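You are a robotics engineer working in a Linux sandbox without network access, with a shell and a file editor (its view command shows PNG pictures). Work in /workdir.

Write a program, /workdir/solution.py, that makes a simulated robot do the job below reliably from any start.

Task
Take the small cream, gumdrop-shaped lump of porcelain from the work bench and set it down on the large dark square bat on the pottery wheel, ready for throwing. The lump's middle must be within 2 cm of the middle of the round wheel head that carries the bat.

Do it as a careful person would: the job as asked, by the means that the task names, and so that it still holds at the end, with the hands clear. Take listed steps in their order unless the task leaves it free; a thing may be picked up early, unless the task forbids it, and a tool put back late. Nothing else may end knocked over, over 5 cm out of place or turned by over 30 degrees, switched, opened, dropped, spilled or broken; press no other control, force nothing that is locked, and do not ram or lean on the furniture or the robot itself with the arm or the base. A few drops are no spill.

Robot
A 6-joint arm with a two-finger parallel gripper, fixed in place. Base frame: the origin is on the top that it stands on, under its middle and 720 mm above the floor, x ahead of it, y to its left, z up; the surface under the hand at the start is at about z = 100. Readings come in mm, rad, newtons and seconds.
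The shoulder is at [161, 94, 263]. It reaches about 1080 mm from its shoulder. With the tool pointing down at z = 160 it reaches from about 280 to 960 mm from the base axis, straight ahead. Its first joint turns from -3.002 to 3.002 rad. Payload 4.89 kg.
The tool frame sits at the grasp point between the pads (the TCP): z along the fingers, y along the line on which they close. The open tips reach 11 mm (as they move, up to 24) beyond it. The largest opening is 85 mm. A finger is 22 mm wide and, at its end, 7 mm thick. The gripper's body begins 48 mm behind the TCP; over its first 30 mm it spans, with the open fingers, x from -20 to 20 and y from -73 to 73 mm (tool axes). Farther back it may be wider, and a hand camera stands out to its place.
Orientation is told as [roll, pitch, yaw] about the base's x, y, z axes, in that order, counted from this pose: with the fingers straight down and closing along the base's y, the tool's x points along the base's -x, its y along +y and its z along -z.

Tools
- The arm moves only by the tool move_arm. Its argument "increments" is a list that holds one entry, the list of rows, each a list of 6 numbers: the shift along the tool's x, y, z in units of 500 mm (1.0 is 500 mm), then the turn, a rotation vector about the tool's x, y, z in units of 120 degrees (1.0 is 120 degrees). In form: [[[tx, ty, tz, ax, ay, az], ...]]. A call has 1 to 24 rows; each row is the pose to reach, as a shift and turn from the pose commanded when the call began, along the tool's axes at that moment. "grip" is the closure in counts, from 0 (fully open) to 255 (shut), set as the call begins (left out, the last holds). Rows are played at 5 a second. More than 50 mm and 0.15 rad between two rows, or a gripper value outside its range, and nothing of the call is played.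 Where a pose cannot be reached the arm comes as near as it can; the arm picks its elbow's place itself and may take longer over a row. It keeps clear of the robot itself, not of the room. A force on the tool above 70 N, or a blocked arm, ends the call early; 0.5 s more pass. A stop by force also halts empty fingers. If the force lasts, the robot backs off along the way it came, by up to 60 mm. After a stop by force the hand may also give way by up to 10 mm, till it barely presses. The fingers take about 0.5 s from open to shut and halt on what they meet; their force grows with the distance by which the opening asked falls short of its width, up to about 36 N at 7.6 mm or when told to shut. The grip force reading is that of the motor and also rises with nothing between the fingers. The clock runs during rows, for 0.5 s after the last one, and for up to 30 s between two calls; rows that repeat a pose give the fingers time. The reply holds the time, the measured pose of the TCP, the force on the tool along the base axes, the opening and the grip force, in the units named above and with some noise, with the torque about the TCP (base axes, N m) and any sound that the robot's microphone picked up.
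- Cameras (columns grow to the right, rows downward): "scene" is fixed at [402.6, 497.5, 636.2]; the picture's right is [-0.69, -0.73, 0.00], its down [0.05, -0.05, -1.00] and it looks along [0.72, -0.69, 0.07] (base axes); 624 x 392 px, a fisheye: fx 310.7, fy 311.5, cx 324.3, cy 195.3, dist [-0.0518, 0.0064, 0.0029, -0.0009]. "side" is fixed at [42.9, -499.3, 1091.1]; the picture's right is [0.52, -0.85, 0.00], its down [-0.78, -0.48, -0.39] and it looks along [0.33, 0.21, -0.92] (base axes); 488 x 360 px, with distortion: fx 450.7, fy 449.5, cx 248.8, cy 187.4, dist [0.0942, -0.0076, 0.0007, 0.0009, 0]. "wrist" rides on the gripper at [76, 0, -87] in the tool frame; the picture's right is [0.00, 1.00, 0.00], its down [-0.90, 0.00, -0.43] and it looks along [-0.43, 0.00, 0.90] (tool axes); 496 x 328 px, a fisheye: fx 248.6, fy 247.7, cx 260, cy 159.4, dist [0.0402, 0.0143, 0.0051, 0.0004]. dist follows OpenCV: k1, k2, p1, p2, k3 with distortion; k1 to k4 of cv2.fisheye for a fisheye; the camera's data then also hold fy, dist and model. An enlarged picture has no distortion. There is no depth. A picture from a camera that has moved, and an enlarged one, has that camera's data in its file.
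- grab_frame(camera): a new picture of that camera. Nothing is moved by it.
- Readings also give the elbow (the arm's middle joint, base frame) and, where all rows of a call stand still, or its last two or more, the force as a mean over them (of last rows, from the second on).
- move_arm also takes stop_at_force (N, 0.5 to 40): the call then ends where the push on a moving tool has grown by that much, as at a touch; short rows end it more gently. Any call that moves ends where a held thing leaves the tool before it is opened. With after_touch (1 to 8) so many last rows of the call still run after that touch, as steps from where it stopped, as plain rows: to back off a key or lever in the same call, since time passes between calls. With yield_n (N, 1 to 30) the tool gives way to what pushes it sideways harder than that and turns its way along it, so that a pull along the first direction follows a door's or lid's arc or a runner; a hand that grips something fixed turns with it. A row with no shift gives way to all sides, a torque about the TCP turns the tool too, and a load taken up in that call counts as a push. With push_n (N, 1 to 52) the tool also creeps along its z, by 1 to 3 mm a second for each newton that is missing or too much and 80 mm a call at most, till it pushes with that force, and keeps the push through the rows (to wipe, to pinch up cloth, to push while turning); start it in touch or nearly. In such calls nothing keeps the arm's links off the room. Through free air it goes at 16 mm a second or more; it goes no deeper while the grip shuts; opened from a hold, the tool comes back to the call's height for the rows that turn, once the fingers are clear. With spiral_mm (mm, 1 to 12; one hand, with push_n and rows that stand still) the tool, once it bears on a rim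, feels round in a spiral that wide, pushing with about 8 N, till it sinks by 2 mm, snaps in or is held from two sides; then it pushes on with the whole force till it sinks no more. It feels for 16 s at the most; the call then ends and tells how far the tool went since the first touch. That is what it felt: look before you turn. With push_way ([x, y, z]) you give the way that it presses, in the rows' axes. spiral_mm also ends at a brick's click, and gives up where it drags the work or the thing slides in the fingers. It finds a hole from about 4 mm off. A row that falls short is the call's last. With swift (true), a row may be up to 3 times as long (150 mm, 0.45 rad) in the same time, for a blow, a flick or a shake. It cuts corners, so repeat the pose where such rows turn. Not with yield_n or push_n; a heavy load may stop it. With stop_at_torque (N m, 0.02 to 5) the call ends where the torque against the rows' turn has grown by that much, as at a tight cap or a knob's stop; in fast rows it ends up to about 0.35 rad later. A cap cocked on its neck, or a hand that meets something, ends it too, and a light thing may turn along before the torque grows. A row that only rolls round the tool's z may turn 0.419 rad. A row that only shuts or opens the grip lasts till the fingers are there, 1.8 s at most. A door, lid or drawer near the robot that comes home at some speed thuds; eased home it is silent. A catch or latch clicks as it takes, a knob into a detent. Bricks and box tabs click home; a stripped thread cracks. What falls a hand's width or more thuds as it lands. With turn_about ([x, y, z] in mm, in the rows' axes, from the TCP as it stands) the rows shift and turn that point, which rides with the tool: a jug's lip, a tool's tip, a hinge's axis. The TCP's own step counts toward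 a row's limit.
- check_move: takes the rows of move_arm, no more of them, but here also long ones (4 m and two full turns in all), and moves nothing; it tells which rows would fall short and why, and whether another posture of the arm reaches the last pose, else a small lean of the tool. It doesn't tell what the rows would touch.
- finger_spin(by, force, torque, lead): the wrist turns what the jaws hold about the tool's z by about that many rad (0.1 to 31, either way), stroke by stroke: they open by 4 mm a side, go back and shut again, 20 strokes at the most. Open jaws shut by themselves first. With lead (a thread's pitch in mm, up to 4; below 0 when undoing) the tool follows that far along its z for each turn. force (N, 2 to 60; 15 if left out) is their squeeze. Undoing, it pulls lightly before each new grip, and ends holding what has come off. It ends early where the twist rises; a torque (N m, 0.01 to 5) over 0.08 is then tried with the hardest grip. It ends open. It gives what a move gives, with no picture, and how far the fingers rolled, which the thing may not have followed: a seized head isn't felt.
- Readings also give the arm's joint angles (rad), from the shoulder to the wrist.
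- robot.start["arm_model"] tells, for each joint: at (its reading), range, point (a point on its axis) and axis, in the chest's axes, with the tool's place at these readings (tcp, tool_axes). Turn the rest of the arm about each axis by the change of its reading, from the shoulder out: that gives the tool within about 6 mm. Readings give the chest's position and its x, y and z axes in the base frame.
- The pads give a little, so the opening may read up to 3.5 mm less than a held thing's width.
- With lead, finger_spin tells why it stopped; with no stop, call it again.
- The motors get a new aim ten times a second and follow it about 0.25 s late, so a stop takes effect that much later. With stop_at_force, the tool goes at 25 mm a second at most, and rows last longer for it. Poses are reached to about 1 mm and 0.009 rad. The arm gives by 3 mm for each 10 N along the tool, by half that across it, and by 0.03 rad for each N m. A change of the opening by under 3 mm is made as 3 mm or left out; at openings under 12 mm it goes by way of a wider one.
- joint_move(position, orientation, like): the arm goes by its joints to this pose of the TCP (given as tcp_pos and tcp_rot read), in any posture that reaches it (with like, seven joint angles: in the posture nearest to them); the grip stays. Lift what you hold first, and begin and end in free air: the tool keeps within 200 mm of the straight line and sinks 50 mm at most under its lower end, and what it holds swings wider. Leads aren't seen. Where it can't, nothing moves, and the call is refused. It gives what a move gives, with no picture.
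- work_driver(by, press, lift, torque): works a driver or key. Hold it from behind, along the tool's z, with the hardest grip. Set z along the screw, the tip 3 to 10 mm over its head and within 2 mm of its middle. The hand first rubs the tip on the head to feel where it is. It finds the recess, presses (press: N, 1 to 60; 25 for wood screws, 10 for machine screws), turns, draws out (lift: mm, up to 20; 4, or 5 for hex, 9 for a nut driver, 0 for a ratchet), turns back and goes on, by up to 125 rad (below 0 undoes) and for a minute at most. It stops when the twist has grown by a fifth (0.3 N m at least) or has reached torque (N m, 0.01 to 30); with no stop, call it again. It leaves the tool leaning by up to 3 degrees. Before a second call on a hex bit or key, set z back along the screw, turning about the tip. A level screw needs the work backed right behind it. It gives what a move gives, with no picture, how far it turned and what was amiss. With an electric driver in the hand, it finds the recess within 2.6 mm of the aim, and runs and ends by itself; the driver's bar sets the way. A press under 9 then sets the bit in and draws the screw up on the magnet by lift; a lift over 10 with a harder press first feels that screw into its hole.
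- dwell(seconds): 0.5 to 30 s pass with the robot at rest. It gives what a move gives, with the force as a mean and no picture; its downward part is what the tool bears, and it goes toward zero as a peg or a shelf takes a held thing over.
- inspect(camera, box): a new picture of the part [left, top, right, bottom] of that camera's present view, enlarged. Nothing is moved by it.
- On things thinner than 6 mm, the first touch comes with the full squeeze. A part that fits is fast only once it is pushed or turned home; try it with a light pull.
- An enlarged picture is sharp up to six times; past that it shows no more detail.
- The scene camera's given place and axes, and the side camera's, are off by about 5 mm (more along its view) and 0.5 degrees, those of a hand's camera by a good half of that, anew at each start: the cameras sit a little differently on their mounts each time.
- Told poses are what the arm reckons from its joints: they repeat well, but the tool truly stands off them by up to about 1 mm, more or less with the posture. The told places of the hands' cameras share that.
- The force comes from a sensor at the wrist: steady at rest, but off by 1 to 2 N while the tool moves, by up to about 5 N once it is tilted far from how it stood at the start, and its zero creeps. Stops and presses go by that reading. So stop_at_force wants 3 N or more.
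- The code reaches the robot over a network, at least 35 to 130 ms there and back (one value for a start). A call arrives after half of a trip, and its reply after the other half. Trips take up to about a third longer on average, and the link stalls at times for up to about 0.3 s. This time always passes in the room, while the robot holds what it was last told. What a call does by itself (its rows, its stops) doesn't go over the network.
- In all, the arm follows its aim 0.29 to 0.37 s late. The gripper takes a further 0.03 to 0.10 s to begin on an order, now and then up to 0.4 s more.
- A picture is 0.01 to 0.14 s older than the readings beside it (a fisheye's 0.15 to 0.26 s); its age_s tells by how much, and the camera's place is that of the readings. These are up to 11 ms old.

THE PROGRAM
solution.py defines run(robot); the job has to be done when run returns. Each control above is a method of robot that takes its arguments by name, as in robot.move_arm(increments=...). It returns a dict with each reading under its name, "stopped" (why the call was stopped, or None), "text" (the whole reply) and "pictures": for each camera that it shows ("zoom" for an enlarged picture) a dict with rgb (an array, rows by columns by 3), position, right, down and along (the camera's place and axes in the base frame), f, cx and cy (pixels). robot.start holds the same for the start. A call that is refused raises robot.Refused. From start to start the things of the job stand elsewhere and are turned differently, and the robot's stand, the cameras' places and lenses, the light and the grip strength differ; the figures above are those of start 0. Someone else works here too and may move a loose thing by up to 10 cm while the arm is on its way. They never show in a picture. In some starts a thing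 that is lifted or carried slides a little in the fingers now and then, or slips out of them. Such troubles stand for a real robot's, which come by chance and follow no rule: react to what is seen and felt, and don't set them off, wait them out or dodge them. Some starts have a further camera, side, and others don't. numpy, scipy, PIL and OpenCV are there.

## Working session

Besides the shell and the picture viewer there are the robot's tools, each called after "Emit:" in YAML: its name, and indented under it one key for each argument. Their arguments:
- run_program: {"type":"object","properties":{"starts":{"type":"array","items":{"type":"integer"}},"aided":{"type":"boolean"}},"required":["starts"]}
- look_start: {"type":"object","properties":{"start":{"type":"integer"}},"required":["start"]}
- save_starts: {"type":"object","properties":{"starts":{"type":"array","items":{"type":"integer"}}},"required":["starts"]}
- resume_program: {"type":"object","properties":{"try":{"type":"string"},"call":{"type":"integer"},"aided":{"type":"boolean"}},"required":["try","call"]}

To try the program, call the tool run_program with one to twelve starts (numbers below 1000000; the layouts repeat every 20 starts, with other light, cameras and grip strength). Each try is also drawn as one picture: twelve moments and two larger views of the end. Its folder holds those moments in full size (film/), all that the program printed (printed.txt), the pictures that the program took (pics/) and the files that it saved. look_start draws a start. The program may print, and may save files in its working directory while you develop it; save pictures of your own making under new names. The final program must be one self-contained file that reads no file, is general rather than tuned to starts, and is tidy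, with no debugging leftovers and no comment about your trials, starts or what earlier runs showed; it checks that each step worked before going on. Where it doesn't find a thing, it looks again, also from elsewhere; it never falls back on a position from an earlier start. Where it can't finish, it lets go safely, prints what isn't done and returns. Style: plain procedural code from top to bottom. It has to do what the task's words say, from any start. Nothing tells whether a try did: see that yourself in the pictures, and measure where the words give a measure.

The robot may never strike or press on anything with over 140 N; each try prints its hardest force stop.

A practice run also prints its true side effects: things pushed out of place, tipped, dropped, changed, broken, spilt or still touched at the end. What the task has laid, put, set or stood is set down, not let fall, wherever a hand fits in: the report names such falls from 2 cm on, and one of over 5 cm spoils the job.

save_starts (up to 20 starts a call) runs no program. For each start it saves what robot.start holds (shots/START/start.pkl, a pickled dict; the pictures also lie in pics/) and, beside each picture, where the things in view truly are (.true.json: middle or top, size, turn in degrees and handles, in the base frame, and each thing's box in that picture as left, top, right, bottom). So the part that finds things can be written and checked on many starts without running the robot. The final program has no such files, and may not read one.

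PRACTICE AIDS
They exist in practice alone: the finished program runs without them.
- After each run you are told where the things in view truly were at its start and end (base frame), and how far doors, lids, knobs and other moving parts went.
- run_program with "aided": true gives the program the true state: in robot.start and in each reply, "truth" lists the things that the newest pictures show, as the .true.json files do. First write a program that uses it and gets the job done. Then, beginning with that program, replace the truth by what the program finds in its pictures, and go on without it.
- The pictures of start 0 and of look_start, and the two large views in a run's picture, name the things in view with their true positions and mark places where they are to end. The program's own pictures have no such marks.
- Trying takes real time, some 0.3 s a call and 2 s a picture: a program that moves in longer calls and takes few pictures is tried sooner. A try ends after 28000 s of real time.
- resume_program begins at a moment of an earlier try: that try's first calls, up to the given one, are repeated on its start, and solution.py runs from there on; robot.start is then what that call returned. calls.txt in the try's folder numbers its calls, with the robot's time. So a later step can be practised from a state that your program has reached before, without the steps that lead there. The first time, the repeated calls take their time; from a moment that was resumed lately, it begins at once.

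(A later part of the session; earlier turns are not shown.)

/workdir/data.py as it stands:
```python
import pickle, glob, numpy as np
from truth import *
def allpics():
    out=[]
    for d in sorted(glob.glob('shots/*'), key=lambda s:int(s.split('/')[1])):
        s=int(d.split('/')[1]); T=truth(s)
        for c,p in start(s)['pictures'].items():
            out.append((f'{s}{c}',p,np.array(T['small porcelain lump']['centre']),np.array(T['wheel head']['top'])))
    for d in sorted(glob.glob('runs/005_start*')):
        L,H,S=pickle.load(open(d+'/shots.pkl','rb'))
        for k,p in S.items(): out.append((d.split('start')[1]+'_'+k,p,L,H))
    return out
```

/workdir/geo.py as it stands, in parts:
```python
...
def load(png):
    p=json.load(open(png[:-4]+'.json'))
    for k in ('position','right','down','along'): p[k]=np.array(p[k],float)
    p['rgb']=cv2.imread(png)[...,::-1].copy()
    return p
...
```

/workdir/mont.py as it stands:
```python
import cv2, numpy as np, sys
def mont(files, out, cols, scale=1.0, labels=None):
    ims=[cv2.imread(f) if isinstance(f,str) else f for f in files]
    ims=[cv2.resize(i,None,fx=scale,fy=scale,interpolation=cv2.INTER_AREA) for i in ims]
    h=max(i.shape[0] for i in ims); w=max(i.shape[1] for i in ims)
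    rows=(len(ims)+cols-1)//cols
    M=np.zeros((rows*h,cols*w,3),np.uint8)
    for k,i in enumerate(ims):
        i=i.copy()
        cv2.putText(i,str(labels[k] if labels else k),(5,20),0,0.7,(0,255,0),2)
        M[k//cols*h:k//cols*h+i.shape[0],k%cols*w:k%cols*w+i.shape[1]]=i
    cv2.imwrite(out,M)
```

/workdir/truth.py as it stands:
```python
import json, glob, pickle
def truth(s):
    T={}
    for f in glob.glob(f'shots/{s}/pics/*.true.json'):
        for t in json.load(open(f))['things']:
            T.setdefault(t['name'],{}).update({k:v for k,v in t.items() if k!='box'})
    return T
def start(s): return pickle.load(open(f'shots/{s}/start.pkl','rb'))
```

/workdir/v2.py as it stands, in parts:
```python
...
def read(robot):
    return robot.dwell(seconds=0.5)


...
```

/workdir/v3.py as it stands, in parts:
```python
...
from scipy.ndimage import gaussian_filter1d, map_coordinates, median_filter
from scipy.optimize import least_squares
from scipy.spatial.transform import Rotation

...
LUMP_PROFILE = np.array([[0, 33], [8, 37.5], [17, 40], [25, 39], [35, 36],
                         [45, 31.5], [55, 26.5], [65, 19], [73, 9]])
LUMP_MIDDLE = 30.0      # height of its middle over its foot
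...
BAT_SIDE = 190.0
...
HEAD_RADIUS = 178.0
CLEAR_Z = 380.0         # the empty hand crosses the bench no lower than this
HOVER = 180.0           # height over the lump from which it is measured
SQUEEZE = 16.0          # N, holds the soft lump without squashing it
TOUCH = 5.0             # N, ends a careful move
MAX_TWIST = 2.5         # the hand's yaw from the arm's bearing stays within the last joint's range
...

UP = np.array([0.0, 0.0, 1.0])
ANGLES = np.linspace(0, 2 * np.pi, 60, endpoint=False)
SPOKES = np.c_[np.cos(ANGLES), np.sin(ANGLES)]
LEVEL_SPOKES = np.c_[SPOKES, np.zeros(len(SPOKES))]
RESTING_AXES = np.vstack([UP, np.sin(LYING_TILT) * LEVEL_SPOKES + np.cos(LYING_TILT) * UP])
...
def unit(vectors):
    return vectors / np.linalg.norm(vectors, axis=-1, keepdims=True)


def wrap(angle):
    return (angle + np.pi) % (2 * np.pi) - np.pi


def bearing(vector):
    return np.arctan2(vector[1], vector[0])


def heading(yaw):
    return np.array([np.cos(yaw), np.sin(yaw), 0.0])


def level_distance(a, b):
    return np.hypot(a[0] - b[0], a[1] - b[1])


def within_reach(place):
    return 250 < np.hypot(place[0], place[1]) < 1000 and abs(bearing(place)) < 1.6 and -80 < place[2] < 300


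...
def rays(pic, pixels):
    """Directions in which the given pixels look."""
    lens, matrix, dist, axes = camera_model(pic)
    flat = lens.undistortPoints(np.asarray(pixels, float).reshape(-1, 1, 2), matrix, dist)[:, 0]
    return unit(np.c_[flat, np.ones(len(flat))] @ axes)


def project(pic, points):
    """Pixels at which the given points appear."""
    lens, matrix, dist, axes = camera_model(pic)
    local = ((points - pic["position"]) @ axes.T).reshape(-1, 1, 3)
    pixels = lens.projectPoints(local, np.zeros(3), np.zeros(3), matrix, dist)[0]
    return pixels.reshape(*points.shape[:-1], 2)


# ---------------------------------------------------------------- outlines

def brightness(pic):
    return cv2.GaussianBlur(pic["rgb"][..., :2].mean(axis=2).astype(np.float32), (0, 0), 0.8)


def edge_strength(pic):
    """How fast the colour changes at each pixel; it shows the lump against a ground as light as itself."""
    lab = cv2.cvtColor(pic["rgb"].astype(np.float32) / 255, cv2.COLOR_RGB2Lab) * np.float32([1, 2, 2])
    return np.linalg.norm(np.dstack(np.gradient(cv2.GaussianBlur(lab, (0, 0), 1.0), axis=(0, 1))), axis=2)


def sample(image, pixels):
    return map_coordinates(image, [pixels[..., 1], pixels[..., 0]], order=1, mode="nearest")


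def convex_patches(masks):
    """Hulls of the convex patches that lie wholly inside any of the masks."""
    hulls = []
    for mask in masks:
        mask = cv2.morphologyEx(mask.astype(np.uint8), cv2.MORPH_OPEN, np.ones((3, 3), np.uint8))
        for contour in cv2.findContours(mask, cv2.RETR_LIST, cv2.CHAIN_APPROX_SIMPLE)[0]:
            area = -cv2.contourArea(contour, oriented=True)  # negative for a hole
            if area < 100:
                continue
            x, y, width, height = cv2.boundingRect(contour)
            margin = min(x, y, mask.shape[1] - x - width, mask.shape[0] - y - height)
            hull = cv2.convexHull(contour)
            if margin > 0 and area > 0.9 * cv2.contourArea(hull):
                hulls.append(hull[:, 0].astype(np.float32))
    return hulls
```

View /workdir/v/a.png

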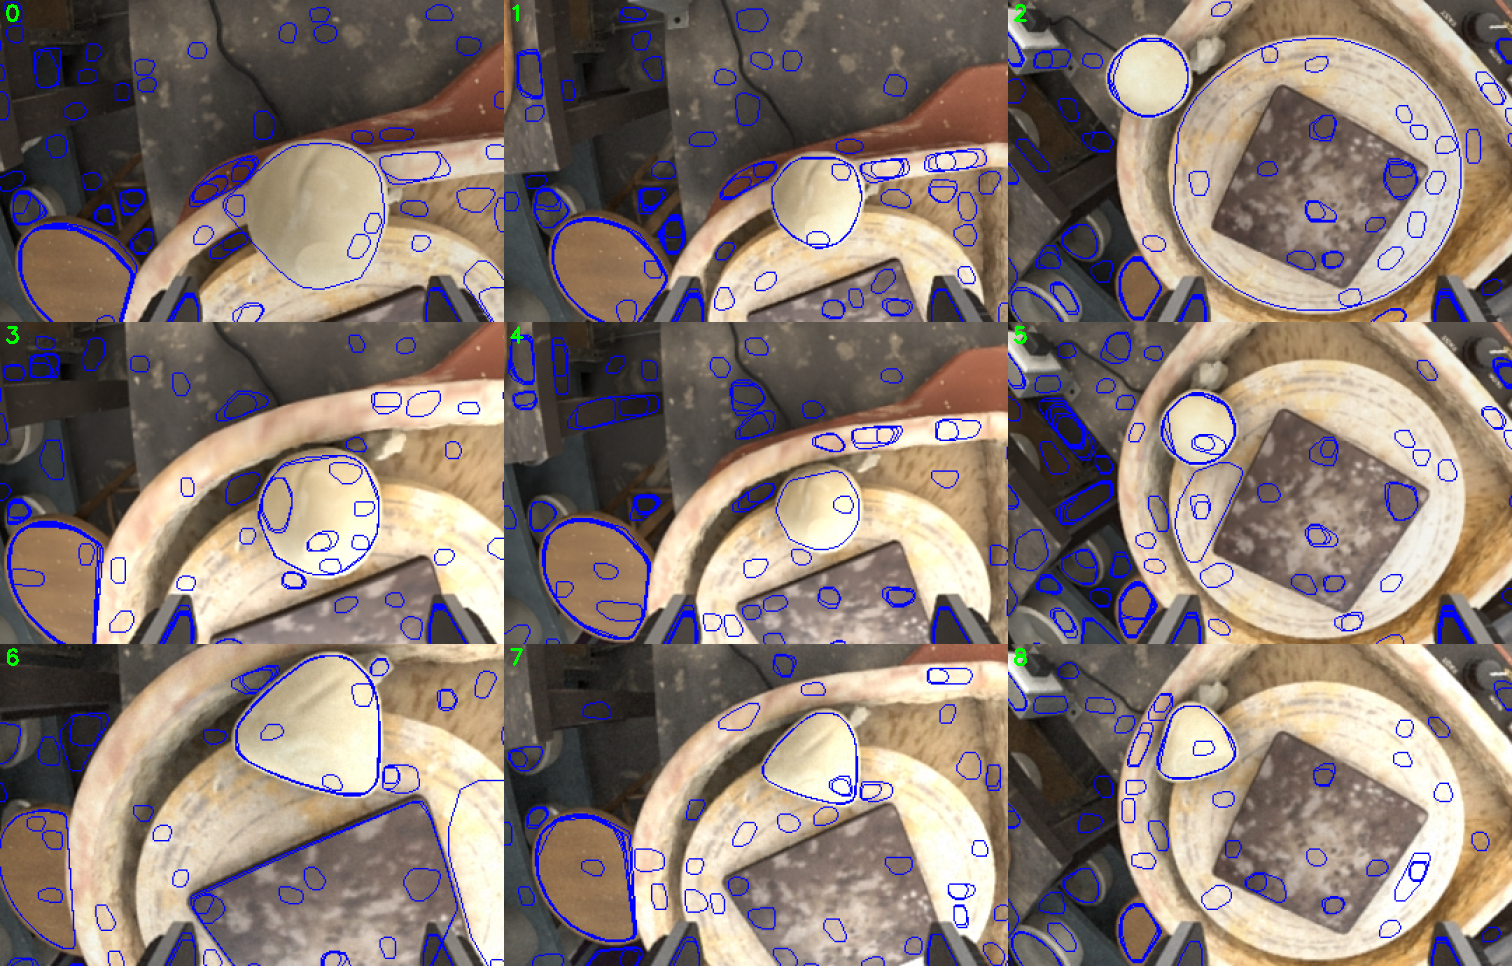

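```bash
cd /workdir && python - <<'EOF'
s=open('v3.py').read()
head=s[:s.index('# ---------------------------------------------------------------- outlines')]
head=head.replace("from scipy.optimize import least_squares\n","")
body='''# ---------------------------------------------------------------- outlines

def brightness(pic):
    return cv2.GaussianBlur(pic["rgb"][..., :2].mean(axis=2).astype(np.float32), (0, 0), 0.8)


def colours(pic):
    """The picture in Lab with the hues stressed, which sets the lump off from ground as light as itself."""
    lab = cv2.cvtColor(pic["rgb"].astype(np.float32) / 255, cv2.COLOR_RGB2Lab)
    return cv2.GaussianBlur(lab * np.float32([1, 2, 2]), (0, 0), 1.0)


def sample(image, pixels):
    """The image's values at the given pixels, interpolated."""
    if image.ndim == 3:
        return np.stack([sample(image[..., k], pixels) for k in range(3)], axis=-1)
    return map_coordinates(image, [pixels[..., 1], pixels[..., 0]], float, order=1, mode="nearest")


def slopes(profiles):
    return gaussian_filter1d(profiles, 1.5, axis=1, order=1, mode="nearest")


def convex_patches(masks, least_width):
    """Hulls of the convex patches that lie wholly inside any of the masks."""
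    brush = cv2.getStructuringElement(cv2.MORPH_ELLIPSE, (least_width, least_width))
    hulls = []
    for mask in masks:
        mask = cv2.morphologyEx(mask.astype(np.uint8), cv2.MORPH_OPEN, brush)
        for contour in cv2.findContours(mask, cv2.RETR_LIST, cv2.CHAIN_APPROX_SIMPLE)[0]:
            area = -cv2.contourArea(contour, oriented=True)  # negative for a hole
            if area < 100:
                continue
            x, y, width, height = cv2.boundingRect(contour)
            margin = min(x, y, mask.shape[1] - x - width, mask.shape[0] - y - height)
            hull = cv2.convexHull(contour)
            if margin > 0 and area > 0.9 * cv2.contourArea(hull):
                hulls.append(hull[:, 0].astype(np.float32))
    return hulls


def snap_outline(lab, hull):
    """The colour edge near a hull, as its middle pixel and spokes from there."""
    middle = np.array(cv2.minAreaRect(hull)[0])
    normals = (np.roll(hull, -1, axis=0) - hull)[:, ::-1] * [1, -1]
    radii = 1 / (SPOKES @ normals.T / ((hull - middle) * normals).sum(axis=1)).max(axis=1)
    for band, smoothing in ((0.15, 11), (0.04, 3)):
        offsets = np.linspace(-1, 1, 41) * (band * radii.mean() + 1.5)
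        profiles = sample(lab, middle + (radii[:, None] + offsets)[..., None] * SPOKES[:, None])
        steepest = np.linalg.norm(slopes(profiles), axis=2).argmax(axis=1)
        radii = median_filter(radii + offsets[steepest], smoothing, mode="wrap")
    return middle, radii[:, None] * SPOKES


# ---------------------------------------------------------------- seeing the wheel

def head_rim(pic, image, bat):
    """The bright disc round a supposed bat: the share of its rim that shows, its middle and its radius."""
    steps = np.linspace(0.72, 1.15, 60) * BAT_SIDE
    profiles = sample(image, project(pic, bat + steps[:, None] * LEVEL_SPOKES[:, None]))
    edge = steps[slopes(profiles).argmin(axis=1), None] * SPOKES
    quarter = len(edge) // 4
    on_circles = []
    for i in range(len(edge)):
        middle, radius = fit_circle(edge[[i, i - quarter, i - 2 * quarter]])
        on_circles.append(np.abs(np.linalg.norm(edge - middle, axis=1) - radius) < 3)
    on_rim = max(on_circles, key=np.sum)
    middle, radius = fit_circle(edge[on_rim])
    return on_rim.mean(), bat + np.append(middle, 0), radius


def see_wheel(pic):
    """The middle of a bright disc that carries a dark level square, or None."""
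    image = brightness(pic)
    best, best_share = None, 0.5
    for hull in convex_patches([image < level for level in LEVELS], 3):
        edge = rays(pic, hull)
        if edge[:, 2].max() > -0.3:
            continue
        from_above = (1000 * edge[:, :2] / -edge[:, 2:]).astype(np.float32)
        middle, size, _ = cv2.minAreaRect(from_above)
        if cv2.contourArea(from_above) < 0.85 * max(size) ** 2:
            continue
        bat = pic["position"] + np.append(middle, -1000) * BAT_SIDE / np.mean(size)
        on_bat = np.median(sample(image, project(pic, bat + 0.42 * BAT_SIDE * LEVEL_SPOKES)))
        on_head = np.percentile(sample(image, project(pic, bat + 0.8 * BAT_SIDE * LEVEL_SPOKES)), 25)
        if on_bat > 0.8 * on_head:
            continue
        share, middle, radius = head_rim(pic, image, bat)
        place = pic["position"] + (middle - pic["position"]) * HEAD_RADIUS / radius
        if share > best_share and within_reach(place):
            best, best_share = place, share
    return best


# ---------------------------------------------------------------- seeing the lump

def lump_extents(axes, ways):
    """How far the lump reaches from its middle, for each of its axes (rows) in each way (columns)."""
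    along = (axes @ ways.T)[..., None]
    across = np.sqrt(np.clip(1 - along ** 2, 0, 1))
    return (along * (LUMP_PROFILE[:, 0] - LUMP_MIDDLE) + across * LUMP_PROFILE[:, 1]).max(axis=-1)


def fit_lump(pic, outline):
    """The place and axis at which the lump best touches the planes through the camera and an outline."""
    edge = rays(pic, outline)
    sight = unit(edge.mean(axis=0))
    across = unit(np.cross(sight, pic["right"]))
    ways = SPOKES @ np.array([across, np.cross(sight, across)])
    spread = (ways @ (edge / (edge @ sight)[:, None]).T).max(axis=1)
    normals = unit(ways - spread[:, None] * sight)
    extents = lump_extents(RESTING_AXES, normals)
    offsets = -extents @ np.linalg.pinv(normals).T
    misfits = np.std(offsets @ normals.T + extents, axis=1)
    best = misfits.argmin() if misfits.min() < 0.7 * misfits[0] else 0
    return {"place": pic["position"] + offsets[best], "axis": RESTING_AXES[best],
            "upright": best == 0, "misfit": misfits[best]}


def looks_like_clay(pic, middle, spokes):
    """Whether an outline holds something light, cream and without the dark inside of a vessel."""
    rings = sample(pic["rgb"], middle + np.linspace(0.85, 0.1, 16)[:, None, None] * spokes)
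    red, green, blue = rings.mean(axis=(0, 1))
    shades = rings[..., 1]
    hollowness = np.mean(np.maximum.accumulate(shades) - shades) / green
    return green > 90 and 0.8 < green / red < 1.1 and 0.45 < blue / red < 0.97 and hollowness < 0.12


def see_lumps(pic):
    """Sightings of things with the lump's look and outline, the best fitting first."""
    image, lab = brightness(pic), colours(pic)
    edges = np.linalg.norm(np.dstack(np.gradient(lab, axis=(0, 1))), axis=2)
    bright = convex_patches([image > level for level in LEVELS], 3)
    smooth = convex_patches([edges < level for level in np.geomspace(1, 5, 12)], 17)
    sightings = []
    for hull in bright + smooth:
        size = cv2.minAreaRect(hull)[1]
        if min(size) < 0.6 * max(size):
            continue
        middle, spokes = snap_outline(lab, hull)
        if looks_like_clay(pic, middle, spokes):
            sighting = fit_lump(pic, middle + spokes)
            sighting["dbg"] = (middle, spokes)
            if sighting["misfit"] < 2.5 and within_reach(sighting["place"]):
                sightings.append(sighting)
    distinct = []
    for sighting in sorted(sightings, key=lambda sighting: sighting["misfit"]):
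        if all(level_distance(sighting["place"], other["place"]) > 50 for other in distinct):
            distinct.append(sighting)
    return distinct
'''
head=head.replace('''def within_reach(''','''def fit_circle(points):
    x, y, rest = np.linalg.lstsq(np.c_[2 * points, np.ones(len(points))], (points ** 2).sum(axis=1), rcond=None)[0]
    return np.array([x, y]), np.sqrt(rest + x * x + y * y)


def within_reach(''')
head=head.replace('''UP = np.array([0.0, 0.0, 1.0])
''','''LEVELS = range(50, 250, 8)
UP = np.array([0.0, 0.0, 1.0])
''')
open('v3.py','w').write(head+body)
EOF
cat > t7.py <<'EOF'
import glob, sys, time, pickle
from v3 import *
import v2
from geo import load, project as proj
from mont import mont
from data import allpics
from multiprocessing import Pool
D=allpics()
TR={0:(106,-375,33),1:(260,-408,34),3:(501,-553,233),4:(549,-544,203),5:(543,-537,208)}
for s,L in TR.items():
    for f in sorted(glob.glob(f'runs/008_start{s}/pics/*.png'))[-3:]:
        D.append((f'drop{s}_{f[-13:-10]}',load(f),np.array(L,float),None))
def work(i):
    cv2.setNumThreads(1)
    n,p,L,H=D[i]; t=time.process_time()
    return see_lumps(p), v2.see_lumps(p), see_wheel(p), v2.see_wheel(p), time.process_time()-t
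if __name__=='__main__':
    v2.log=lambda *a:None
    R=Pool(8).map(work,range(len(D)))
    pickle.dump(R,open('v/R.pkl','wb'))
    hit=hit2=0; fps=[]; rows=[]
    for (n,p,L,H),(a,b,w,w2,t) in zip(D,R):
        g=[s for s in a if level_distance(s['place'],L)<45]; g2=[s for s in b if level_distance(s['place'],L)<45]
        hit+=bool(g); hit2+=bool(g2)
        if g2 and not g: print('lost',n)
        if g: rows.append((n,g[0],L,g2[0] if g2 else None))
        if n.startswith('drop'): print(n,[(np.round(s['place']-L,1).tolist(),s['upright'],round(s['misfit'],2),round(np.degrees(bearing(s['axis'])))) for s in g])
        for s in a:
            if level_distance(s['place'],L)>=45: fps.append((n,p,s))
        if (w is None)!=(w2 is None): print('wheel differs',n,w,w2 and w2['place'])
    print('hits',hit,hit2,'fp',len(fps),'of',len(D),'time',np.mean([r[4] for r in R]))
    print('lying on upright',[(n,round(s['misfit'],2)) for n,s,L,o in rows if not s['upright'] and not n.startswith('drop')])
    e=np.array([[level_distance(s['place'],L),s['place'][2]-L[2],s['misfit'],level_distance(o['place'],L),o['place'][2]-L[2],o['misfit']] for n,s,L,o in rows if o])
    print(np.round(np.percentile(e,[5,50,95,100],axis=0),2))
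    e=np.array([[level_distance(r[2],d[3]),r[2][2]-d[3][2],level_distance(r[3]['place'],d[3]),r[3]['place'][2]-d[3][2]] for d,r in zip(D,R) if d[3] is not None and r[2] is not None and r[3]])
    print(len(e),np.round(np.percentile(e,[5,50,95,100],axis=0),2))
    ims=[];lab=[]
    for n,p,s in fps[:60]:
        m,sp=s['dbg']; r=np.abs(sp).max()*1.8
        M=np.array([[60/r,0,60-m[0]*60/r],[0,60/r,60-m[1]*60/r]])
        im=cv2.warpAffine(p['rgb'][...,::-1].copy(),M,(120,120))
        cv2.polylines(im,[(60+sp*60/r).astype(np.int32)],True,(255,0,0),1)
        ims.append(im);lab.append('%.1f%s'%(s['misfit'],'U' if s['upright'] else 'L'))
    if ims: mont(ims,'v/a.png',12,1.0,lab)
EOF
nproc; time python t7.py
```

```text
2
wheel differs 11scene [ 653.60847022 -508.03817818  170.92020041] None
wheel differs 12scene None [ 713.36127867 -511.7065227   169.49590926]
drop0_106 [([2.5, -4.4, -7.5], np.False_, np.float64(0.73), -60)]
drop0_111 [([3.5, -4.9, -8.8], np.False_, np.float64(0.75), -60)]
drop0_123 []
drop1_111 [([-0.4, 0.1, -1.4], np.False_, np.float64(0.99), -48)]
drop1_116 [([-0.7, -1.0, 1.0], np.False_, np.float64(0.94), -54)]
drop1_128 []
drop3_112 [([0.7, 2.5, -1.5], True, np.float64(0.61), 0)]
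drop3_117 [([-0.7, 1.6, -0.3], True, np.float64(0.71), 0)]
drop3_129 [([3.4, 4.0, 4.2], True, np.float64(0.45), 0)]
drop4_127 [([-2.4, 1.0, -1.8], True, np.float64(0.66), 0)]
drop4_131 [([-2.7, 0.6, 0.7], True, np.float64(0.71), 0)]
drop4_143 [([-1.0, 3.3, 5.2], True, np.float64(0.42), 0)]
drop5_107 [([0.2, 0.9, -7.2], np.False_, np.float64(0.92), 156)]
drop5_112 [([0.7, 1.3, -6.3], np.False_, np.float64(0.95), 162)]
drop5_123 [([4.0, 0.2, -1.4], np.False_, np.float64(1.03), 30)]
hits 146 136 fp 489 of 205 time 0.39613204299024396
lying on upright [('12wrist', np.float64(0.35)), ('1000side', np.float64(0.68))]
[[ 1.14 -7.72  0.42  1.12 -3.2   0.44]
 [ 5.15  6.59  0.61  5.17  6.78  0.63]
 [16.04 23.87  0.83 13.03 26.76  0.89]
 [39.6  29.31  1.23 41.73 33.52  2.91]]
71 [[ 1.44 -9.14  1.06 -9.21]
 [ 5.35 -1.49  5.57 -1.28]
 [13.62  8.66 14.24 10.69]
 [31.51 26.99 27.26 24.77]]
real	0m42.088s
user	1m21.136s
sys	0m1.251s
```

View /workdir/v/a.png

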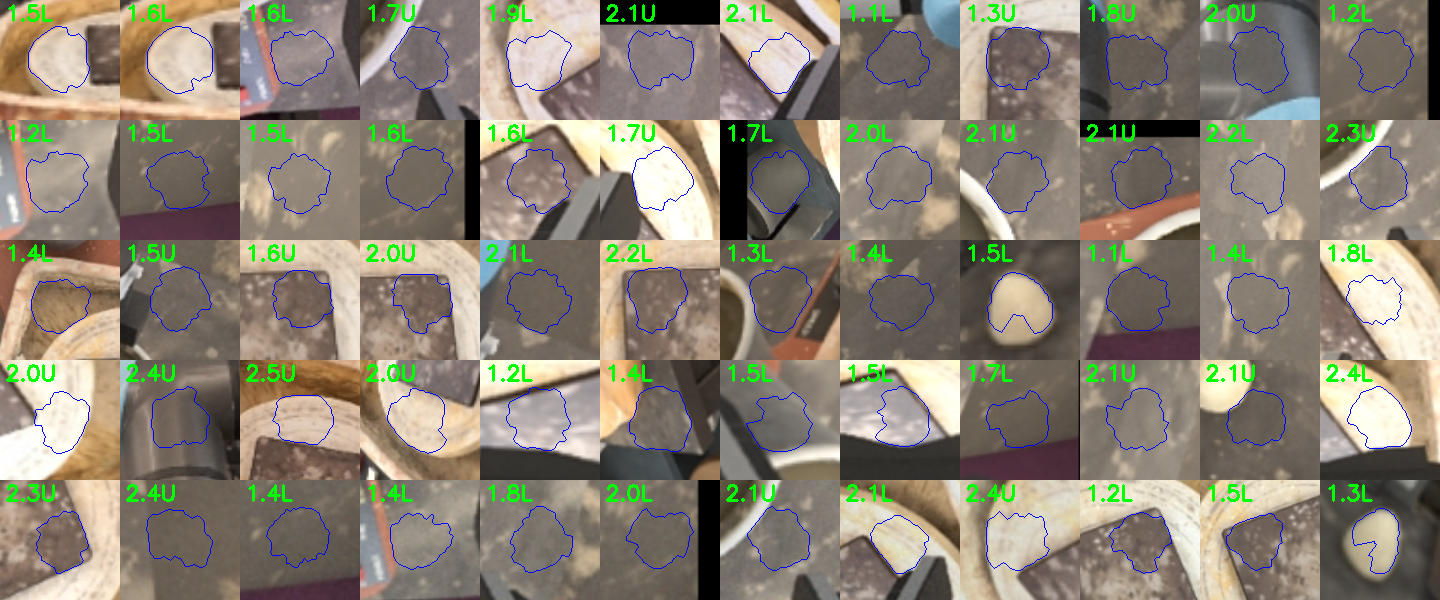

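```bash
cd /workdir && cat > t8.py <<'EOF'
import glob, sys
from v3 import *
from geo import load
from mont import mont
TR={0:(106,-375,33),1:(260,-408,34),5:(543,-537,208)}
def model_outline(p,place,axis):
    u=unit(np.cross(axis,[0.3,0.2,0.9])); v=np.cross(axis,u)
    pts=np.array([place+(h-LUMP_MIDDLE)*axis+r*(c*u+s*v) for h,r in LUMP_PROFILE for c,s in SPOKES])
    return cv2.convexHull(project(p,pts).astype(np.float32))[:,0]
ims=[];lab=[]
for s,L in TR.items():
    for f in sorted(glob.glob(f'runs/008_start{s}/pics/*.png'))[-3:]:
        p=load(f)
        g=[x for x in see_lumps(p) if level_distance(x['place'],L)<45]
        if not g: continue
        x=g[0]; m,sp=x['dbg']; r=np.abs(sp).max()*1.3; k=180/r
        im=cv2.warpAffine(p['rgb'][...,::-1].copy(),np.array([[k,0,180-m[0]*k],[0,k,180-m[1]*k]]),(360,360),flags=cv2.INTER_CUBIC)
        cv2.polylines(im,[(180+sp*k).astype(np.int32)],True,(255,0,0),1)
        cv2.polylines(im,[(180+(model_outline(p,x['place'],x['axis'])-m)*k).astype(np.int32)],True,(0,0,255),1)
        t=180+(project(p,np.array([x['place'],x['place']+43*x['axis']]))-m)*k
        cv2.line(im,tuple(t[0].astype(int)),tuple(t[1].astype(int)),(0,0,255),1)
        ims.append(im); lab.append(f'{s} {x["misfit"]:.2f}')
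mont(ims,'v/a.png',4,1.0,lab)
EOF
python t8.py; cat shots/0/pics/*side.true.json | python -c "
import json,sys
for t in json.load(sys.stdin)['things']:
    if 'lump' in t['name']: print(t)"; python -c "
from truth import *
import glob
print({tuple(truth(int(d.split('/')[1]))['small porcelain lump']['size']) for d in glob.glob('shots/*')})"
```

```text
{'name': 'small porcelain lump', 'centre': [191.0, -520.0, 30.0], 'corners': [[215.0, -553.0, 17.0], [224.0, -497.0, 17.0], [167.0, -487.0, 17.0], [159.0, -543.0, 17.0]], 'top_z': 73.0, 'box': [272, 306, 309, 343]}Traceback (most recent call last):
  File "<string>", line 4, in <module>
    print({tuple(truth(int(d.split('/')[1]))['small porcelain lump']['size']) for d in glob.glob('shots/*')})
                 ~~~~~~~~~~~~~~~~~~~~~~~~~~~~~~~~~~~~~~~~~~~~~~~~~~~^^^^^^^^
KeyError: 'size'
```

View /workdir/v/a.png

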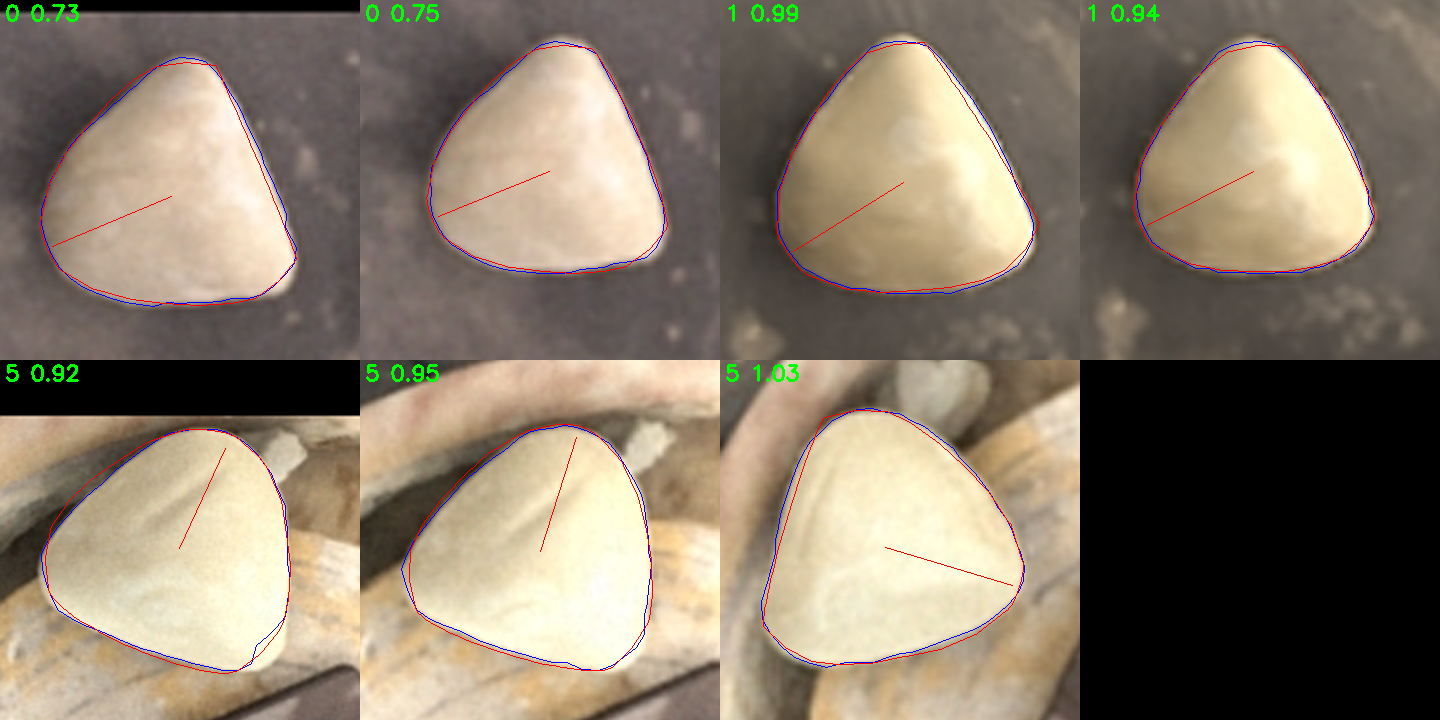

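```bash
cd /workdir && cat >> v3.py <<'EOF'


# ---------------------------------------------------------------- moving

def tool_axes(roll_pitch_yaw):
    return Rotation.from_euler("xyz", roll_pitch_yaw).as_matrix() @ np.diag([-1.0, 1.0, -1.0])


def pose_at(place, yaw, lean=0.0):
    """The pose at a place with the nearest yaw that the wrist allows."""
    twist = np.clip(wrap(yaw - bearing(place)), -MAX_TWIST, MAX_TWIST)
    return np.array([*place, bearing(place) + twist, lean])


def at_height(pose, z):
    return np.array([pose[0], pose[1], z, pose[3], pose[4]])


def drawn_back(pose, distance):
    """The pose moved back along the fingers."""
    fingers = tool_axes([0, pose[4], pose[3]])[:, 2]
    return np.array([*(pose[:3] - distance * fingers), pose[3], pose[4]])


def polar(pose):
    """A pose as bearing, distance and height from the base, the hand's twist from that bearing, and its lean."""
    return np.array([bearing(pose), np.hypot(pose[0], pose[1]), pose[2], wrap(pose[3] - bearing(pose)), pose[4]])


def read(robot):
    return robot.dwell(seconds=0.5)


def pose_of(state):
    return np.array([*state["tcp_pos"], state["tcp_rot"][2], state["tcp_rot"][1]])


def move(robot, pose, step=30.0, **options):
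    """Go to a pose on an arc round the base, with a soft start and stop; tell whether the hand got there."""
    state = read(robot)
    start = polar(pose_of(state))
    change = polar(pose) - start
    length = np.linalg.norm([change[0] * max(start[1], start[1] + change[1]), change[1], change[2]])
    count = int(max(length / step, np.hypot(change[0] + change[3], change[4]) / 0.09)) + 1
    shares = 0.5 - 0.5 * np.cos(np.linspace(0, np.pi, count + 1)[1:])
    for first in range(0, count, 24):
        here, axes = np.array(state["tcp_pos"]), tool_axes(state["tcp_rot"])
        rows = []
        for share in shares[first:first + 24]:
            angle, distance, height, twist, lean = start + share * change
            shift = axes.T @ (distance * heading(angle) + height * UP - here)
            turn = Rotation.from_matrix(axes.T @ tool_axes([0, lean, angle + twist])).as_rotvec()
            rows.append([*(shift / 500).tolist(), *(turn / np.radians(120)).tolist()])
        state = robot.move_arm(increments=[rows], **options)
        if state["stopped"]:
            break
    return np.linalg.norm(state["tcp_pos"] - pose[:3]) < 6


def creep(robot, pose):
    """Go slowly to a pose and stop at a touch; tell whether the hand got there."""
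    return move(robot, pose, step=10, stop_at_force=TOUCH)


def travel(robot, pose):
    """Take the empty hand to a pose above the things on the bench; tell whether it got there."""
    here = pose_of(read(robot))
    if level_distance(here, pose) > 40:
        if here[2] < CLEAR_Z:
            move(robot, at_height(here, CLEAR_Z))
        move(robot, at_height(pose, max(pose[2], CLEAR_Z)))
    else:
        move(robot, at_height(pose, max(pose[2], here[2])))
    return creep(robot, pose)


def set_grip(robot, closure):
    return robot.move_arm(increments=[[[0.0] * 6] * 2], grip=int(closure))


def picture(robot, camera="wrist"):
    read(robot)  # pictures lag, so the hand rests first
    return robot.grab_frame(camera=camera)["pictures"][camera]


# ---------------------------------------------------------------- finding things

def search_pictures(robot):
    """Pictures from every camera, then from the hand at one lookout after another."""
    for camera in sorted(robot.start["pictures"], reverse=True):
        yield picture(robot, camera)
    first = bearing(robot.start["tcp_pos"])
    for angle in sorted(np.linspace(-1.35, 1.35, 7), key=lambda angle: abs(angle - first)):
        for lean in (0.0, -0.45):
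            travel(robot, pose_at(500 * heading(angle) + 550 * UP, angle, lean))
            yield picture(robot)


def opposite_yaws(place):
    """Two yaws from which the mounting error of the hand's camera cancels."""
    return bearing(place) - np.pi / 2, bearing(place) + np.pi / 2


def measure_wheel(robot, guess):
    places = []
    for yaw in opposite_yaws(guess):
        travel(robot, pose_at(guess - 70 * heading(bearing(guess)) - 60 * heading(yaw) + 280 * UP, yaw))
        guess = see_wheel(picture(robot))
        if guess is None:
            return None
        places.append(guess)
    return np.mean(places, axis=0) if np.linalg.norm(places[0] - places[1]) < 25 else None


def find_wheel(robot):
    """The middle of the wheel head's top, or None."""
    for pic in search_pictures(robot):
        guess = see_wheel(pic)
        wheel = None if guess is None else measure_wheel(robot, guess)
        if wheel is not None:
            return wheel
    return None


def lump_near(robot, expected):
    """The best sighting of the lump near a place in a new picture from the hand, or None."""
    sightings = see_lumps(picture(robot))
    return next((lump for lump in sightings if level_distance(lump["place"], expected) < 160), None)


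def measure_lump(robot, guess):
    """The lump as seen from right above it, or None where it isn't confirmed."""
    hover = at_height(pose_at(guess, opposite_yaws(guess)[0]), max(guess[2] + HOVER, CLEAR_Z))
    travel(robot, hover)
    lump = lump_near(robot, guess)
    for _ in range(3):
        if lump is None:
            return None
        guess = lump["place"]
        views = []
        for yaw in opposite_yaws(guess):
            travel(robot, pose_at(guess + HOVER * UP, yaw))
            views.append(lump_near(robot, guess))
        lump = views[1]
        if None not in views and np.linalg.norm(views[0]["place"] - lump["place"]) < 22:
            place = (views[0]["place"] + lump["place"]) / 2
            if np.linalg.norm(place - guess) < 25:
                return dict(min(views, key=lambda view: view["misfit"]), place=place)
    return None


def find_lump(robot):
    for pic in search_pictures(robot):
        for sighting in see_lumps(pic):
            lump = measure_lump(robot, sighting["place"])
            if lump is not None:
                return lump
    return None


# ---------------------------------------------------------------- handling the lump

def hold(robot):
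    """Close a slack grip in small steps until it is firm; tell whether the lump is in it."""
    state = read(robot)
    if state["grip_force"] >= 0.7 * SQUEEZE:
        return True
    closure = 10 + (85 - state["grip_width"]) * 255 / 85
    while state["grip_force"] < SQUEEZE and closure < 120:
        closure += 10
        state = set_grip(robot, closure)
    return state["grip_force"] >= SQUEEZE


def let_go(robot):
    """Open the hand and draw it clear."""
    move(robot, drawn_back(pose_of(set_grip(robot, 0)), HOVER))


def lower_until_borne(robot, rest):
    """Lower the held lump to its resting pose, or until what is under it has taken over its weight."""
    hanging = read(robot)["mean force"][2]
    lowest = at_height(rest, rest[2] - 30)
    move(robot, lowest, step=3, stop_at_force=TOUCH)
    for _ in range(40):
        state = read(robot)
        here = pose_of(state)
        if state["mean force"][2] > hanging + 3 or here[2] < lowest[2] + 2:
            break
        move(robot, at_height(here, here[2] - 1.5))


def carry(robot, grasp, rest):
    """Carry the held lump and set it down; where the way is barred, set it back."""
    height = max(grasp[2], rest[2]) + 100
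    for pose in (at_height(grasp, height), at_height(rest, height)):
        arrived = move(robot, pose, step=20)
        if not hold(robot):
            print("The lump slipped out of the hand.")
            return
        if not arrived:
            rest = grasp
            move(robot, at_height(rest, read(robot)["tcp_pos"][2]), step=20)
            break
    lower_until_borne(robot, rest)
EOF
cat > collect.py <<'EOF'


import pickle
def true_lump(r):
    t=[t for t in r["truth"] if t["name"]=="small porcelain lump"]
    return t[0] if t else None
def run(robot):
    out=[]
    lump=find_lump(robot)
    p=lump["place"].copy(); p[2]=30
    b=bearing(p)
    def shoot(tag):
        read(robot); r=robot.grab_frame(camera="wrist"); t=true_lump(r)
        out.append((tag,r["pictures"]["wrist"],t)); return t
    g=pose_at(p,b,0.75)
    print("travel",travel(robot,drawn_back(g,HOVER)))
    shoot("lean+")
    print("creep",creep(robot,g),hold(robot),read(robot)["grip_width"])
    carry(robot,g,pose_at(p+8*UP,b,-0.7))
    s=read(robot); print(s["tcp_pos"],s["tcp_rot"],s["mean force"])
    let_go(robot)
    t=shoot("after"); print(t)
    c=np.array(t["centre"])
    for tw in np.linspace(-2.4,2.4,7):
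        travel(robot,pose_at(c+HOVER*UP,bearing(c)+tw)); shoot("hover")
    for tw in np.linspace(2.4,-2.4,7):
        travel(robot,pose_at(c+90*UP,bearing(c)+tw)); shoot("low")
    pickle.dump(out,open("shots.pkl","wb"))
EOF
python - <<'EOF'
s=open('/workdir/v3.py').read()
s=s.replace('''        if looks_like_clay(pic, middle, spokes):
''','''        if stands_out(edges, middle, spokes) and looks_like_clay(pic, middle, spokes):
''')
s=s.replace('''def looks_like_clay(''','''def stands_out(edges, middle, spokes):
    """Whether an outline is a true edge round a smooth patch."""
    on_outline = np.percentile(sample(edges, middle + spokes), 25)
    return on_outline > 2.0 * np.median(sample(edges, middle + 0.5 * spokes))


def looks_like_clay(''')
open('/workdir/v3.py','w').write(s)
EOF
python t7.py | tail -12; cat v3.py collect.py > solution.py
```

```text
drop5_112 [([0.7, 1.3, -6.3], np.False_, np.float64(0.95), 162)]
drop5_123 [([4.0, 0.2, -1.4], np.False_, np.float64(1.03), 30)]
hits 146 136 fp 161 of 205 time 0.3621910534048781
lying on upright [('12wrist', np.float64(0.35)), ('1000side', np.float64(0.68))]
[[ 1.14 -7.72  0.42  1.12 -3.2   0.44]
 [ 5.15  6.59  0.61  5.17  6.78  0.63]
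 [16.04 23.87  0.83 13.03 26.76  0.89]
 [39.6  29.31  1.23 41.73 33.52  2.91]]
71 [[ 1.44 -9.14  1.06 -9.21]
 [ 5.35 -1.49  5.57 -1.28]
 [13.62  8.66 14.24 10.69]
 [31.51 26.99 27.26 24.77]]
```

View /workdir/v/a.png

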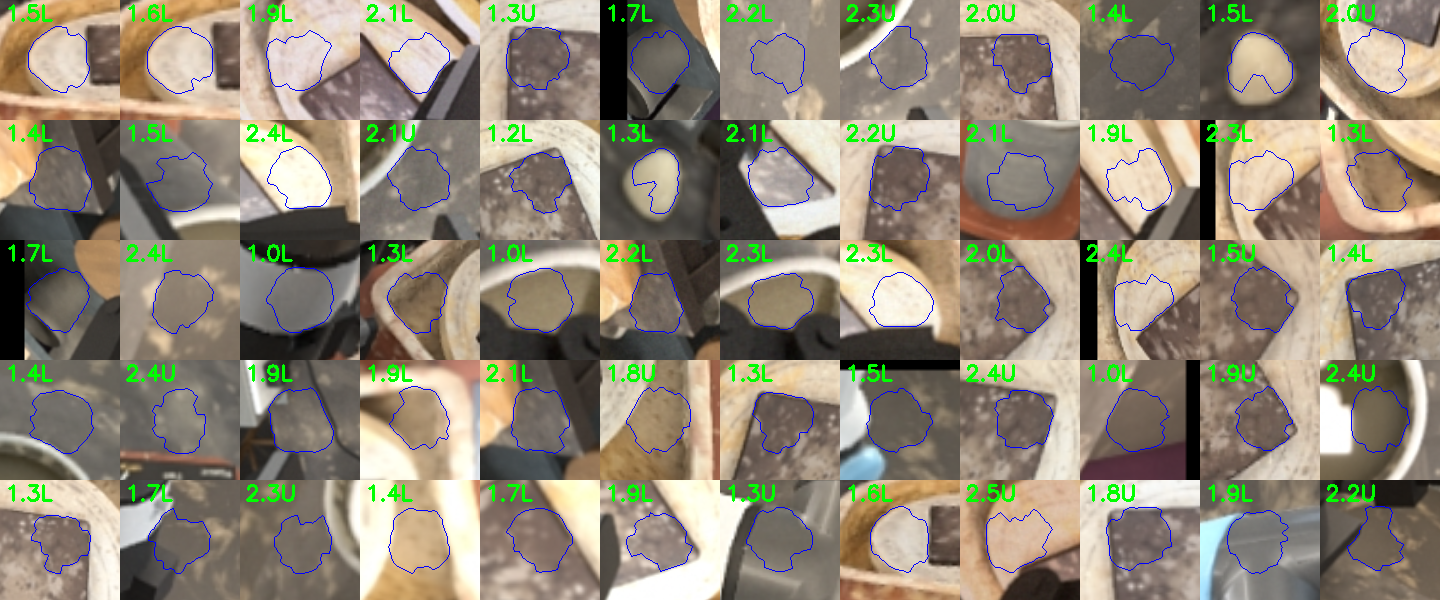

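```bash
cd /workdir && cat > t9.py <<'EOF'
from t7 import *
R=pickle.load(open('v/R.pkl','rb'))
T=[];F=[];N=[]
for (n,p,L,H),r in zip(D,R):
    lab=colours(p); edges=np.linalg.norm(np.dstack(np.gradient(lab, axis=(0, 1))), axis=2)
    first=True
    for s in r[0]:
        m,sp=s['dbg']; o=(m+sp).astype(np.float32)
        e=sample(edges,m+sp); inn=np.median(sample(edges,m+0.5*sp))
        rings = sample(p["rgb"], m + np.linspace(0.85, 0.1, 16)[:, None, None] * sp); red,green,blue=rings.mean(axis=(0,1))
        hull=cv2.convexHull(o)
        f=[np.percentile(e,10),np.percentile(e,25),np.percentile(e,25)/inn,green,green/red,blue/red,cv2.contourArea(o)/cv2.contourArea(hull),cv2.arcLength(hull,True)/cv2.arcLength(o,True),s['misfit']]
        if level_distance(s['place'],L)<45 and first: T.append(f); N.append(n); first=False
        else: F.append(f)
T=np.array(T);F=np.array(F)
np.set_printoptions(suppress=True,linewidth=150,precision=3)
print('e10 e25 ratio green g/r b/r solid convex misfit')
print(np.percentile(T,[0,2,10,50,90,100],axis=0)); print(np.percentile(F,[0,10,50,90,98,100],axis=0))
for n,t in zip(N,T):
    if n.startswith('drop'): print(n,t)
EOF
python t9.py
```

```text
e10 e25 ratio green g/r b/r solid convex misfit
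[[  2.579   4.693   2.946 136.652   0.8     0.6     0.981   0.99    0.345]
 [  4.671   6.081   3.99  151.906   0.804   0.608   0.99    0.995   0.367]
 [  8.469  10.029   4.827 165.12    0.868   0.675   0.995   0.998   0.469]
 [ 10.236  11.725   6.604 190.123   0.906   0.728   0.999   1.      0.622]
 [ 12.648  13.945  12.91  227.273   0.955   0.795   1.      1.      0.805]
 [ 16.321  17.405  23.494 251.921   1.002   0.901   1.      1.      1.234]]
[[  0.401   0.585   2.     90.112   0.803   0.575   0.851   0.848   0.903]
 [  0.926   1.47    2.084  92.508   0.83    0.668   0.905   0.923   1.308]
 [  1.841   3.141   2.515 121.682   0.911   0.821   0.95    0.958   1.821]
 [  2.822   4.808   3.94  221.636   0.955   0.907   0.971   0.981   2.386]
 [  3.637   7.474   6.01  242.425   0.986   0.928   0.98    0.99    2.447]
 [  4.875  13.809   7.559 252.812   0.994   0.966   0.988   0.994   2.49 ]]
drop0_106 [  8.919  10.095   5.398 195.797   0.898   0.794   0.994   0.997   0.728]
drop0_111 [ 10.218  11.254   6.547 195.992   0.895   0.787   0.995   0.999   0.753]
drop1_111 [  8.444   9.801   7.23  178.061   0.901   0.714   0.997   0.999   0.991]
drop1_116 [ 10.072  11.919   5.163 191.718   0.914   0.733   0.996   0.999   0.939]
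drop3_112 [  2.579   4.693   5.208 174.168   0.922   0.761   0.997   0.999   0.609]
drop3_117 [  4.115   5.268   3.451 208.152   0.935   0.78    0.998   0.999   0.713]
drop3_129 [  7.537  10.068   9.022 225.344   0.968   0.838   0.999   1.      0.447]
drop4_127 [  4.184   6.11    5.095 214.967   0.93    0.767   0.999   1.      0.662]
drop4_131 [  4.725   5.818   2.946 223.919   0.943   0.788   0.998   1.      0.705]
drop4_143 [  6.814   7.542   6.883 227.796   0.959   0.823   0.999   1.      0.417]
drop5_107 [  5.107   8.592   5.311 212.626   0.946   0.798   0.995   0.997   0.921]
drop5_112 [  6.475   8.112   4.29  225.309   0.955   0.812   0.995   0.998   0.954]
drop5_123 [  7.703   8.502   5.449 239.264   0.965   0.825   0.993   0.998   1.032]
```

```bash
cd /workdir && python - <<'EOF'
s=open('/workdir/v3.py').read()
a=s.index('def stands_out('); b=s.index('def looks_like_clay(')
s=s[:a]+'''def stands_out(edges, outline):
    """Whether an outline is convex and runs along a real edge."""
    outline = outline.astype(np.float32)
    convex = cv2.contourArea(outline) > 0.975 * cv2.contourArea(cv2.convexHull(outline))
    return convex and np.percentile(sample(edges, outline), 25) > 3.5


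'''+s[b:]
s=s.replace("stands_out(edges, middle, spokes) and","stands_out(edges, middle + spokes) and")
s=s.replace("green > 90 and 0.8 < green / red < 1.1 and 0.45 < blue / red < 0.97","green > 100 and green > 0.7 * red and 0.45 < blue / red < 0.97")
open('/workdir/v3.py','w').write(s)
EOF
python t7.py | tail -11; cat v3.py collect.py > solution.py
```

```text
drop5_123 [([4.0, 0.2, -1.4], np.False_, np.float64(1.03), 30)]
hits 146 136 fp 18 of 205 time 0.3296750405317073
lying on upright [('12wrist', np.float64(0.35)), ('1000side', np.float64(0.68))]
[[ 1.14 -7.72  0.42  1.12 -3.2   0.44]
 [ 5.15  6.59  0.61  5.17  6.78  0.63]
 [16.04 23.87  0.83 13.03 26.76  0.89]
 [39.6  29.31  1.23 41.73 33.52  2.91]]
71 [[ 1.44 -9.14  1.06 -9.21]
 [ 5.35 -1.49  5.57 -1.28]
 [13.62  8.66 14.24 10.69]
 [31.51 26.99 27.26 24.77]]
```

Emit:
run_program:
  starts: [0,3]
  aided: true

```text
start 0: the program ran to its end; ended at 246 s after 164 calls; force stops 0; side effects: none; picture: runs/010_start0/film.png
truly, at the start (base frame, mm): small porcelain lump middle [191.0, -520.0, 30.0]; wheel head top [660.0, -509.0, 173.0], turned 180.0 degrees; water pail middle [408.0, -229.0, 187.0], turned 180.0 degrees; wheel speed knob middle [615.0, -222.0, 116.0], turned to 0.0 degrees (shut 0.0, open 200.0); wheel direction switch middle [697.0, -203.0, 108.0], turned to 14.0 degrees (shut 14.0, open -14.0); wheel power switch middle [756.0, -188.0, 108.0], turned to 14.0 degrees (shut 14.0, open -14.0); square bat middle [660.0, -509.0, 178.0], turned -155.0 degrees; wheel head middle [660.0, -509.0, 164.0], turned to -0.0 degrees (shut 0.0, open 360.0)
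truly, at the end (base frame, mm): small porcelain lump middle [184.0, -506.0, 35.0]; wheel head top [660.0, -509.0, 173.0], turned 180.0 degrees; pottery wheel plug middle [200.0, -713.0, 70.0], turned 180.0 degrees; pottery wheel cord middle [320.0, -647.0, 8.0]; clay scale middle [-36.0, -650.0, 9.0], turned 180.0 degrees; water pail middle [408.0, -229.0, 187.0], turned 180.0 degrees; bisque beaker middle [-186.0, -480.0, 45.0], turned 180.0 degrees
truly, parts that move: wheel speed knob turns from 0 (shut) to 200 (open) degrees: 0 at the start, 0 to 0 on the way, 0 at the end; wheel direction switch turns from 14 (shut) to -14 (open) degrees: 14 at the start, 14 to 14 on the way, 14 at the end; wheel power switch turns from 14 (shut) to -14 (open) degrees: 14 at the start, 14 to 14 on the way, 14 at the end; wheel head turns from 0 (shut) to 360 (open) degrees: -0 at the start, -0 to -0 on the way, -0 at the end; clay scale tare button slides from 0 (shut) to 2 (open) mm: -0 at the start, -0 to -0 on the way, -0 at the end
travel True
creep True True 72.8
[190.9, -522.0, 45.0] [0.008, -0.699, -1.225] [1.2, -0.16, -1.32]
{'name': 'small porcelain lump', 'centre': [184.0, -506.0, 35.0], 'corners': [[183.0, -551.0, 34.0], [226.0, -494.0, 29.0], [169.0, -471.0, 29.0], [147.0, -509.0, 32.0]], 'top_z': 79.0}

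start 3: the program ran to its end; ended at 248 s after 165 calls; force stops 0; side effects: none; picture: runs/010_start3/film.png
truly, at the start (base frame, mm): small porcelain lump middle [241.0, -520.0, 30.0]; wheel head top [710.0, -509.0, 173.0], turned 180.0 degrees; water pail middle [458.0, -229.0, 187.0], turned 180.0 degrees; wheel speed knob middle [665.0, -222.0, 116.0], turned to 0.0 degrees (shut 0.0, open 200.0); square bat middle [710.0, -509.0, 178.0], turned -155.0 degrees; wheel head middle [710.0, -509.0, 164.0], turned to -0.0 degrees (shut 0.0, open 360.0); wheel direction switch middle [747.0, -203.0, 108.0], turned to 14.0 degrees (shut 14.0, open -14.0); wheel power switch middle [806.0, -188.0, 108.0], turned to 14.0 degrees (shut 14.0, open -14.0)
truly, at the end (base frame, mm): small porcelain lump middle [238.0, -503.0, 35.0]; wheel head top [710.0, -509.0, 173.0], turned 180.0 degrees; pottery wheel plug middle [250.0, -713.0, 70.0], turned 180.0 degrees; pottery wheel cord middle [370.0, -647.0, 8.0]; clay scale middle [32.0, -650.0, 9.0], turned 180.0 degrees; clay scale tare button middle [-23.0, -564.0, 19.0], slid to -0.0 (shut 0.0, open 2.0); water pail middle [458.0, -229.0, 187.0], turned 180.0 degrees; bisque beaker middle [-118.0, -480.0, 45.0], turned 180.0 degrees
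truly, parts that move: wheel speed knob turns from 0 (shut) to 200 (open) degrees: 0 at the start, 0 to 0 on the way, 0 at the end; wheel head turns from 0 (shut) to 360 (open) degrees: -0 at the start, -0 to -0 on the way, -0 at the end; wheel direction switch turns from 14 (shut) to -14 (open) degrees: 14 at the start, 14 to 14 on the way, 14 at the end; wheel power switch turns from 14 (shut) to -14 (open) degrees: 14 at the start, 14 to 14 on the way, 14 at the end; clay scale tare button slides from 0 (shut) to 2 (open) mm: -0 at the start, -0 to -0 on the way, -0 at the end
travel True
creep True True 73.6
[240.3, -519.3, 43.2] [-0.007, -0.7, -1.133] [1.21, 0.4, 0.45]
{'name': 'small porcelain lump', 'centre': [238.0, -503.0, 35.0], 'corners': [[241.0, -548.0, 38.0], [279.0, -486.0, 36.0], [219.0, -470.0, 29.0], [199.0, -501.0, 29.0]], 'top_z': 78.0}
```

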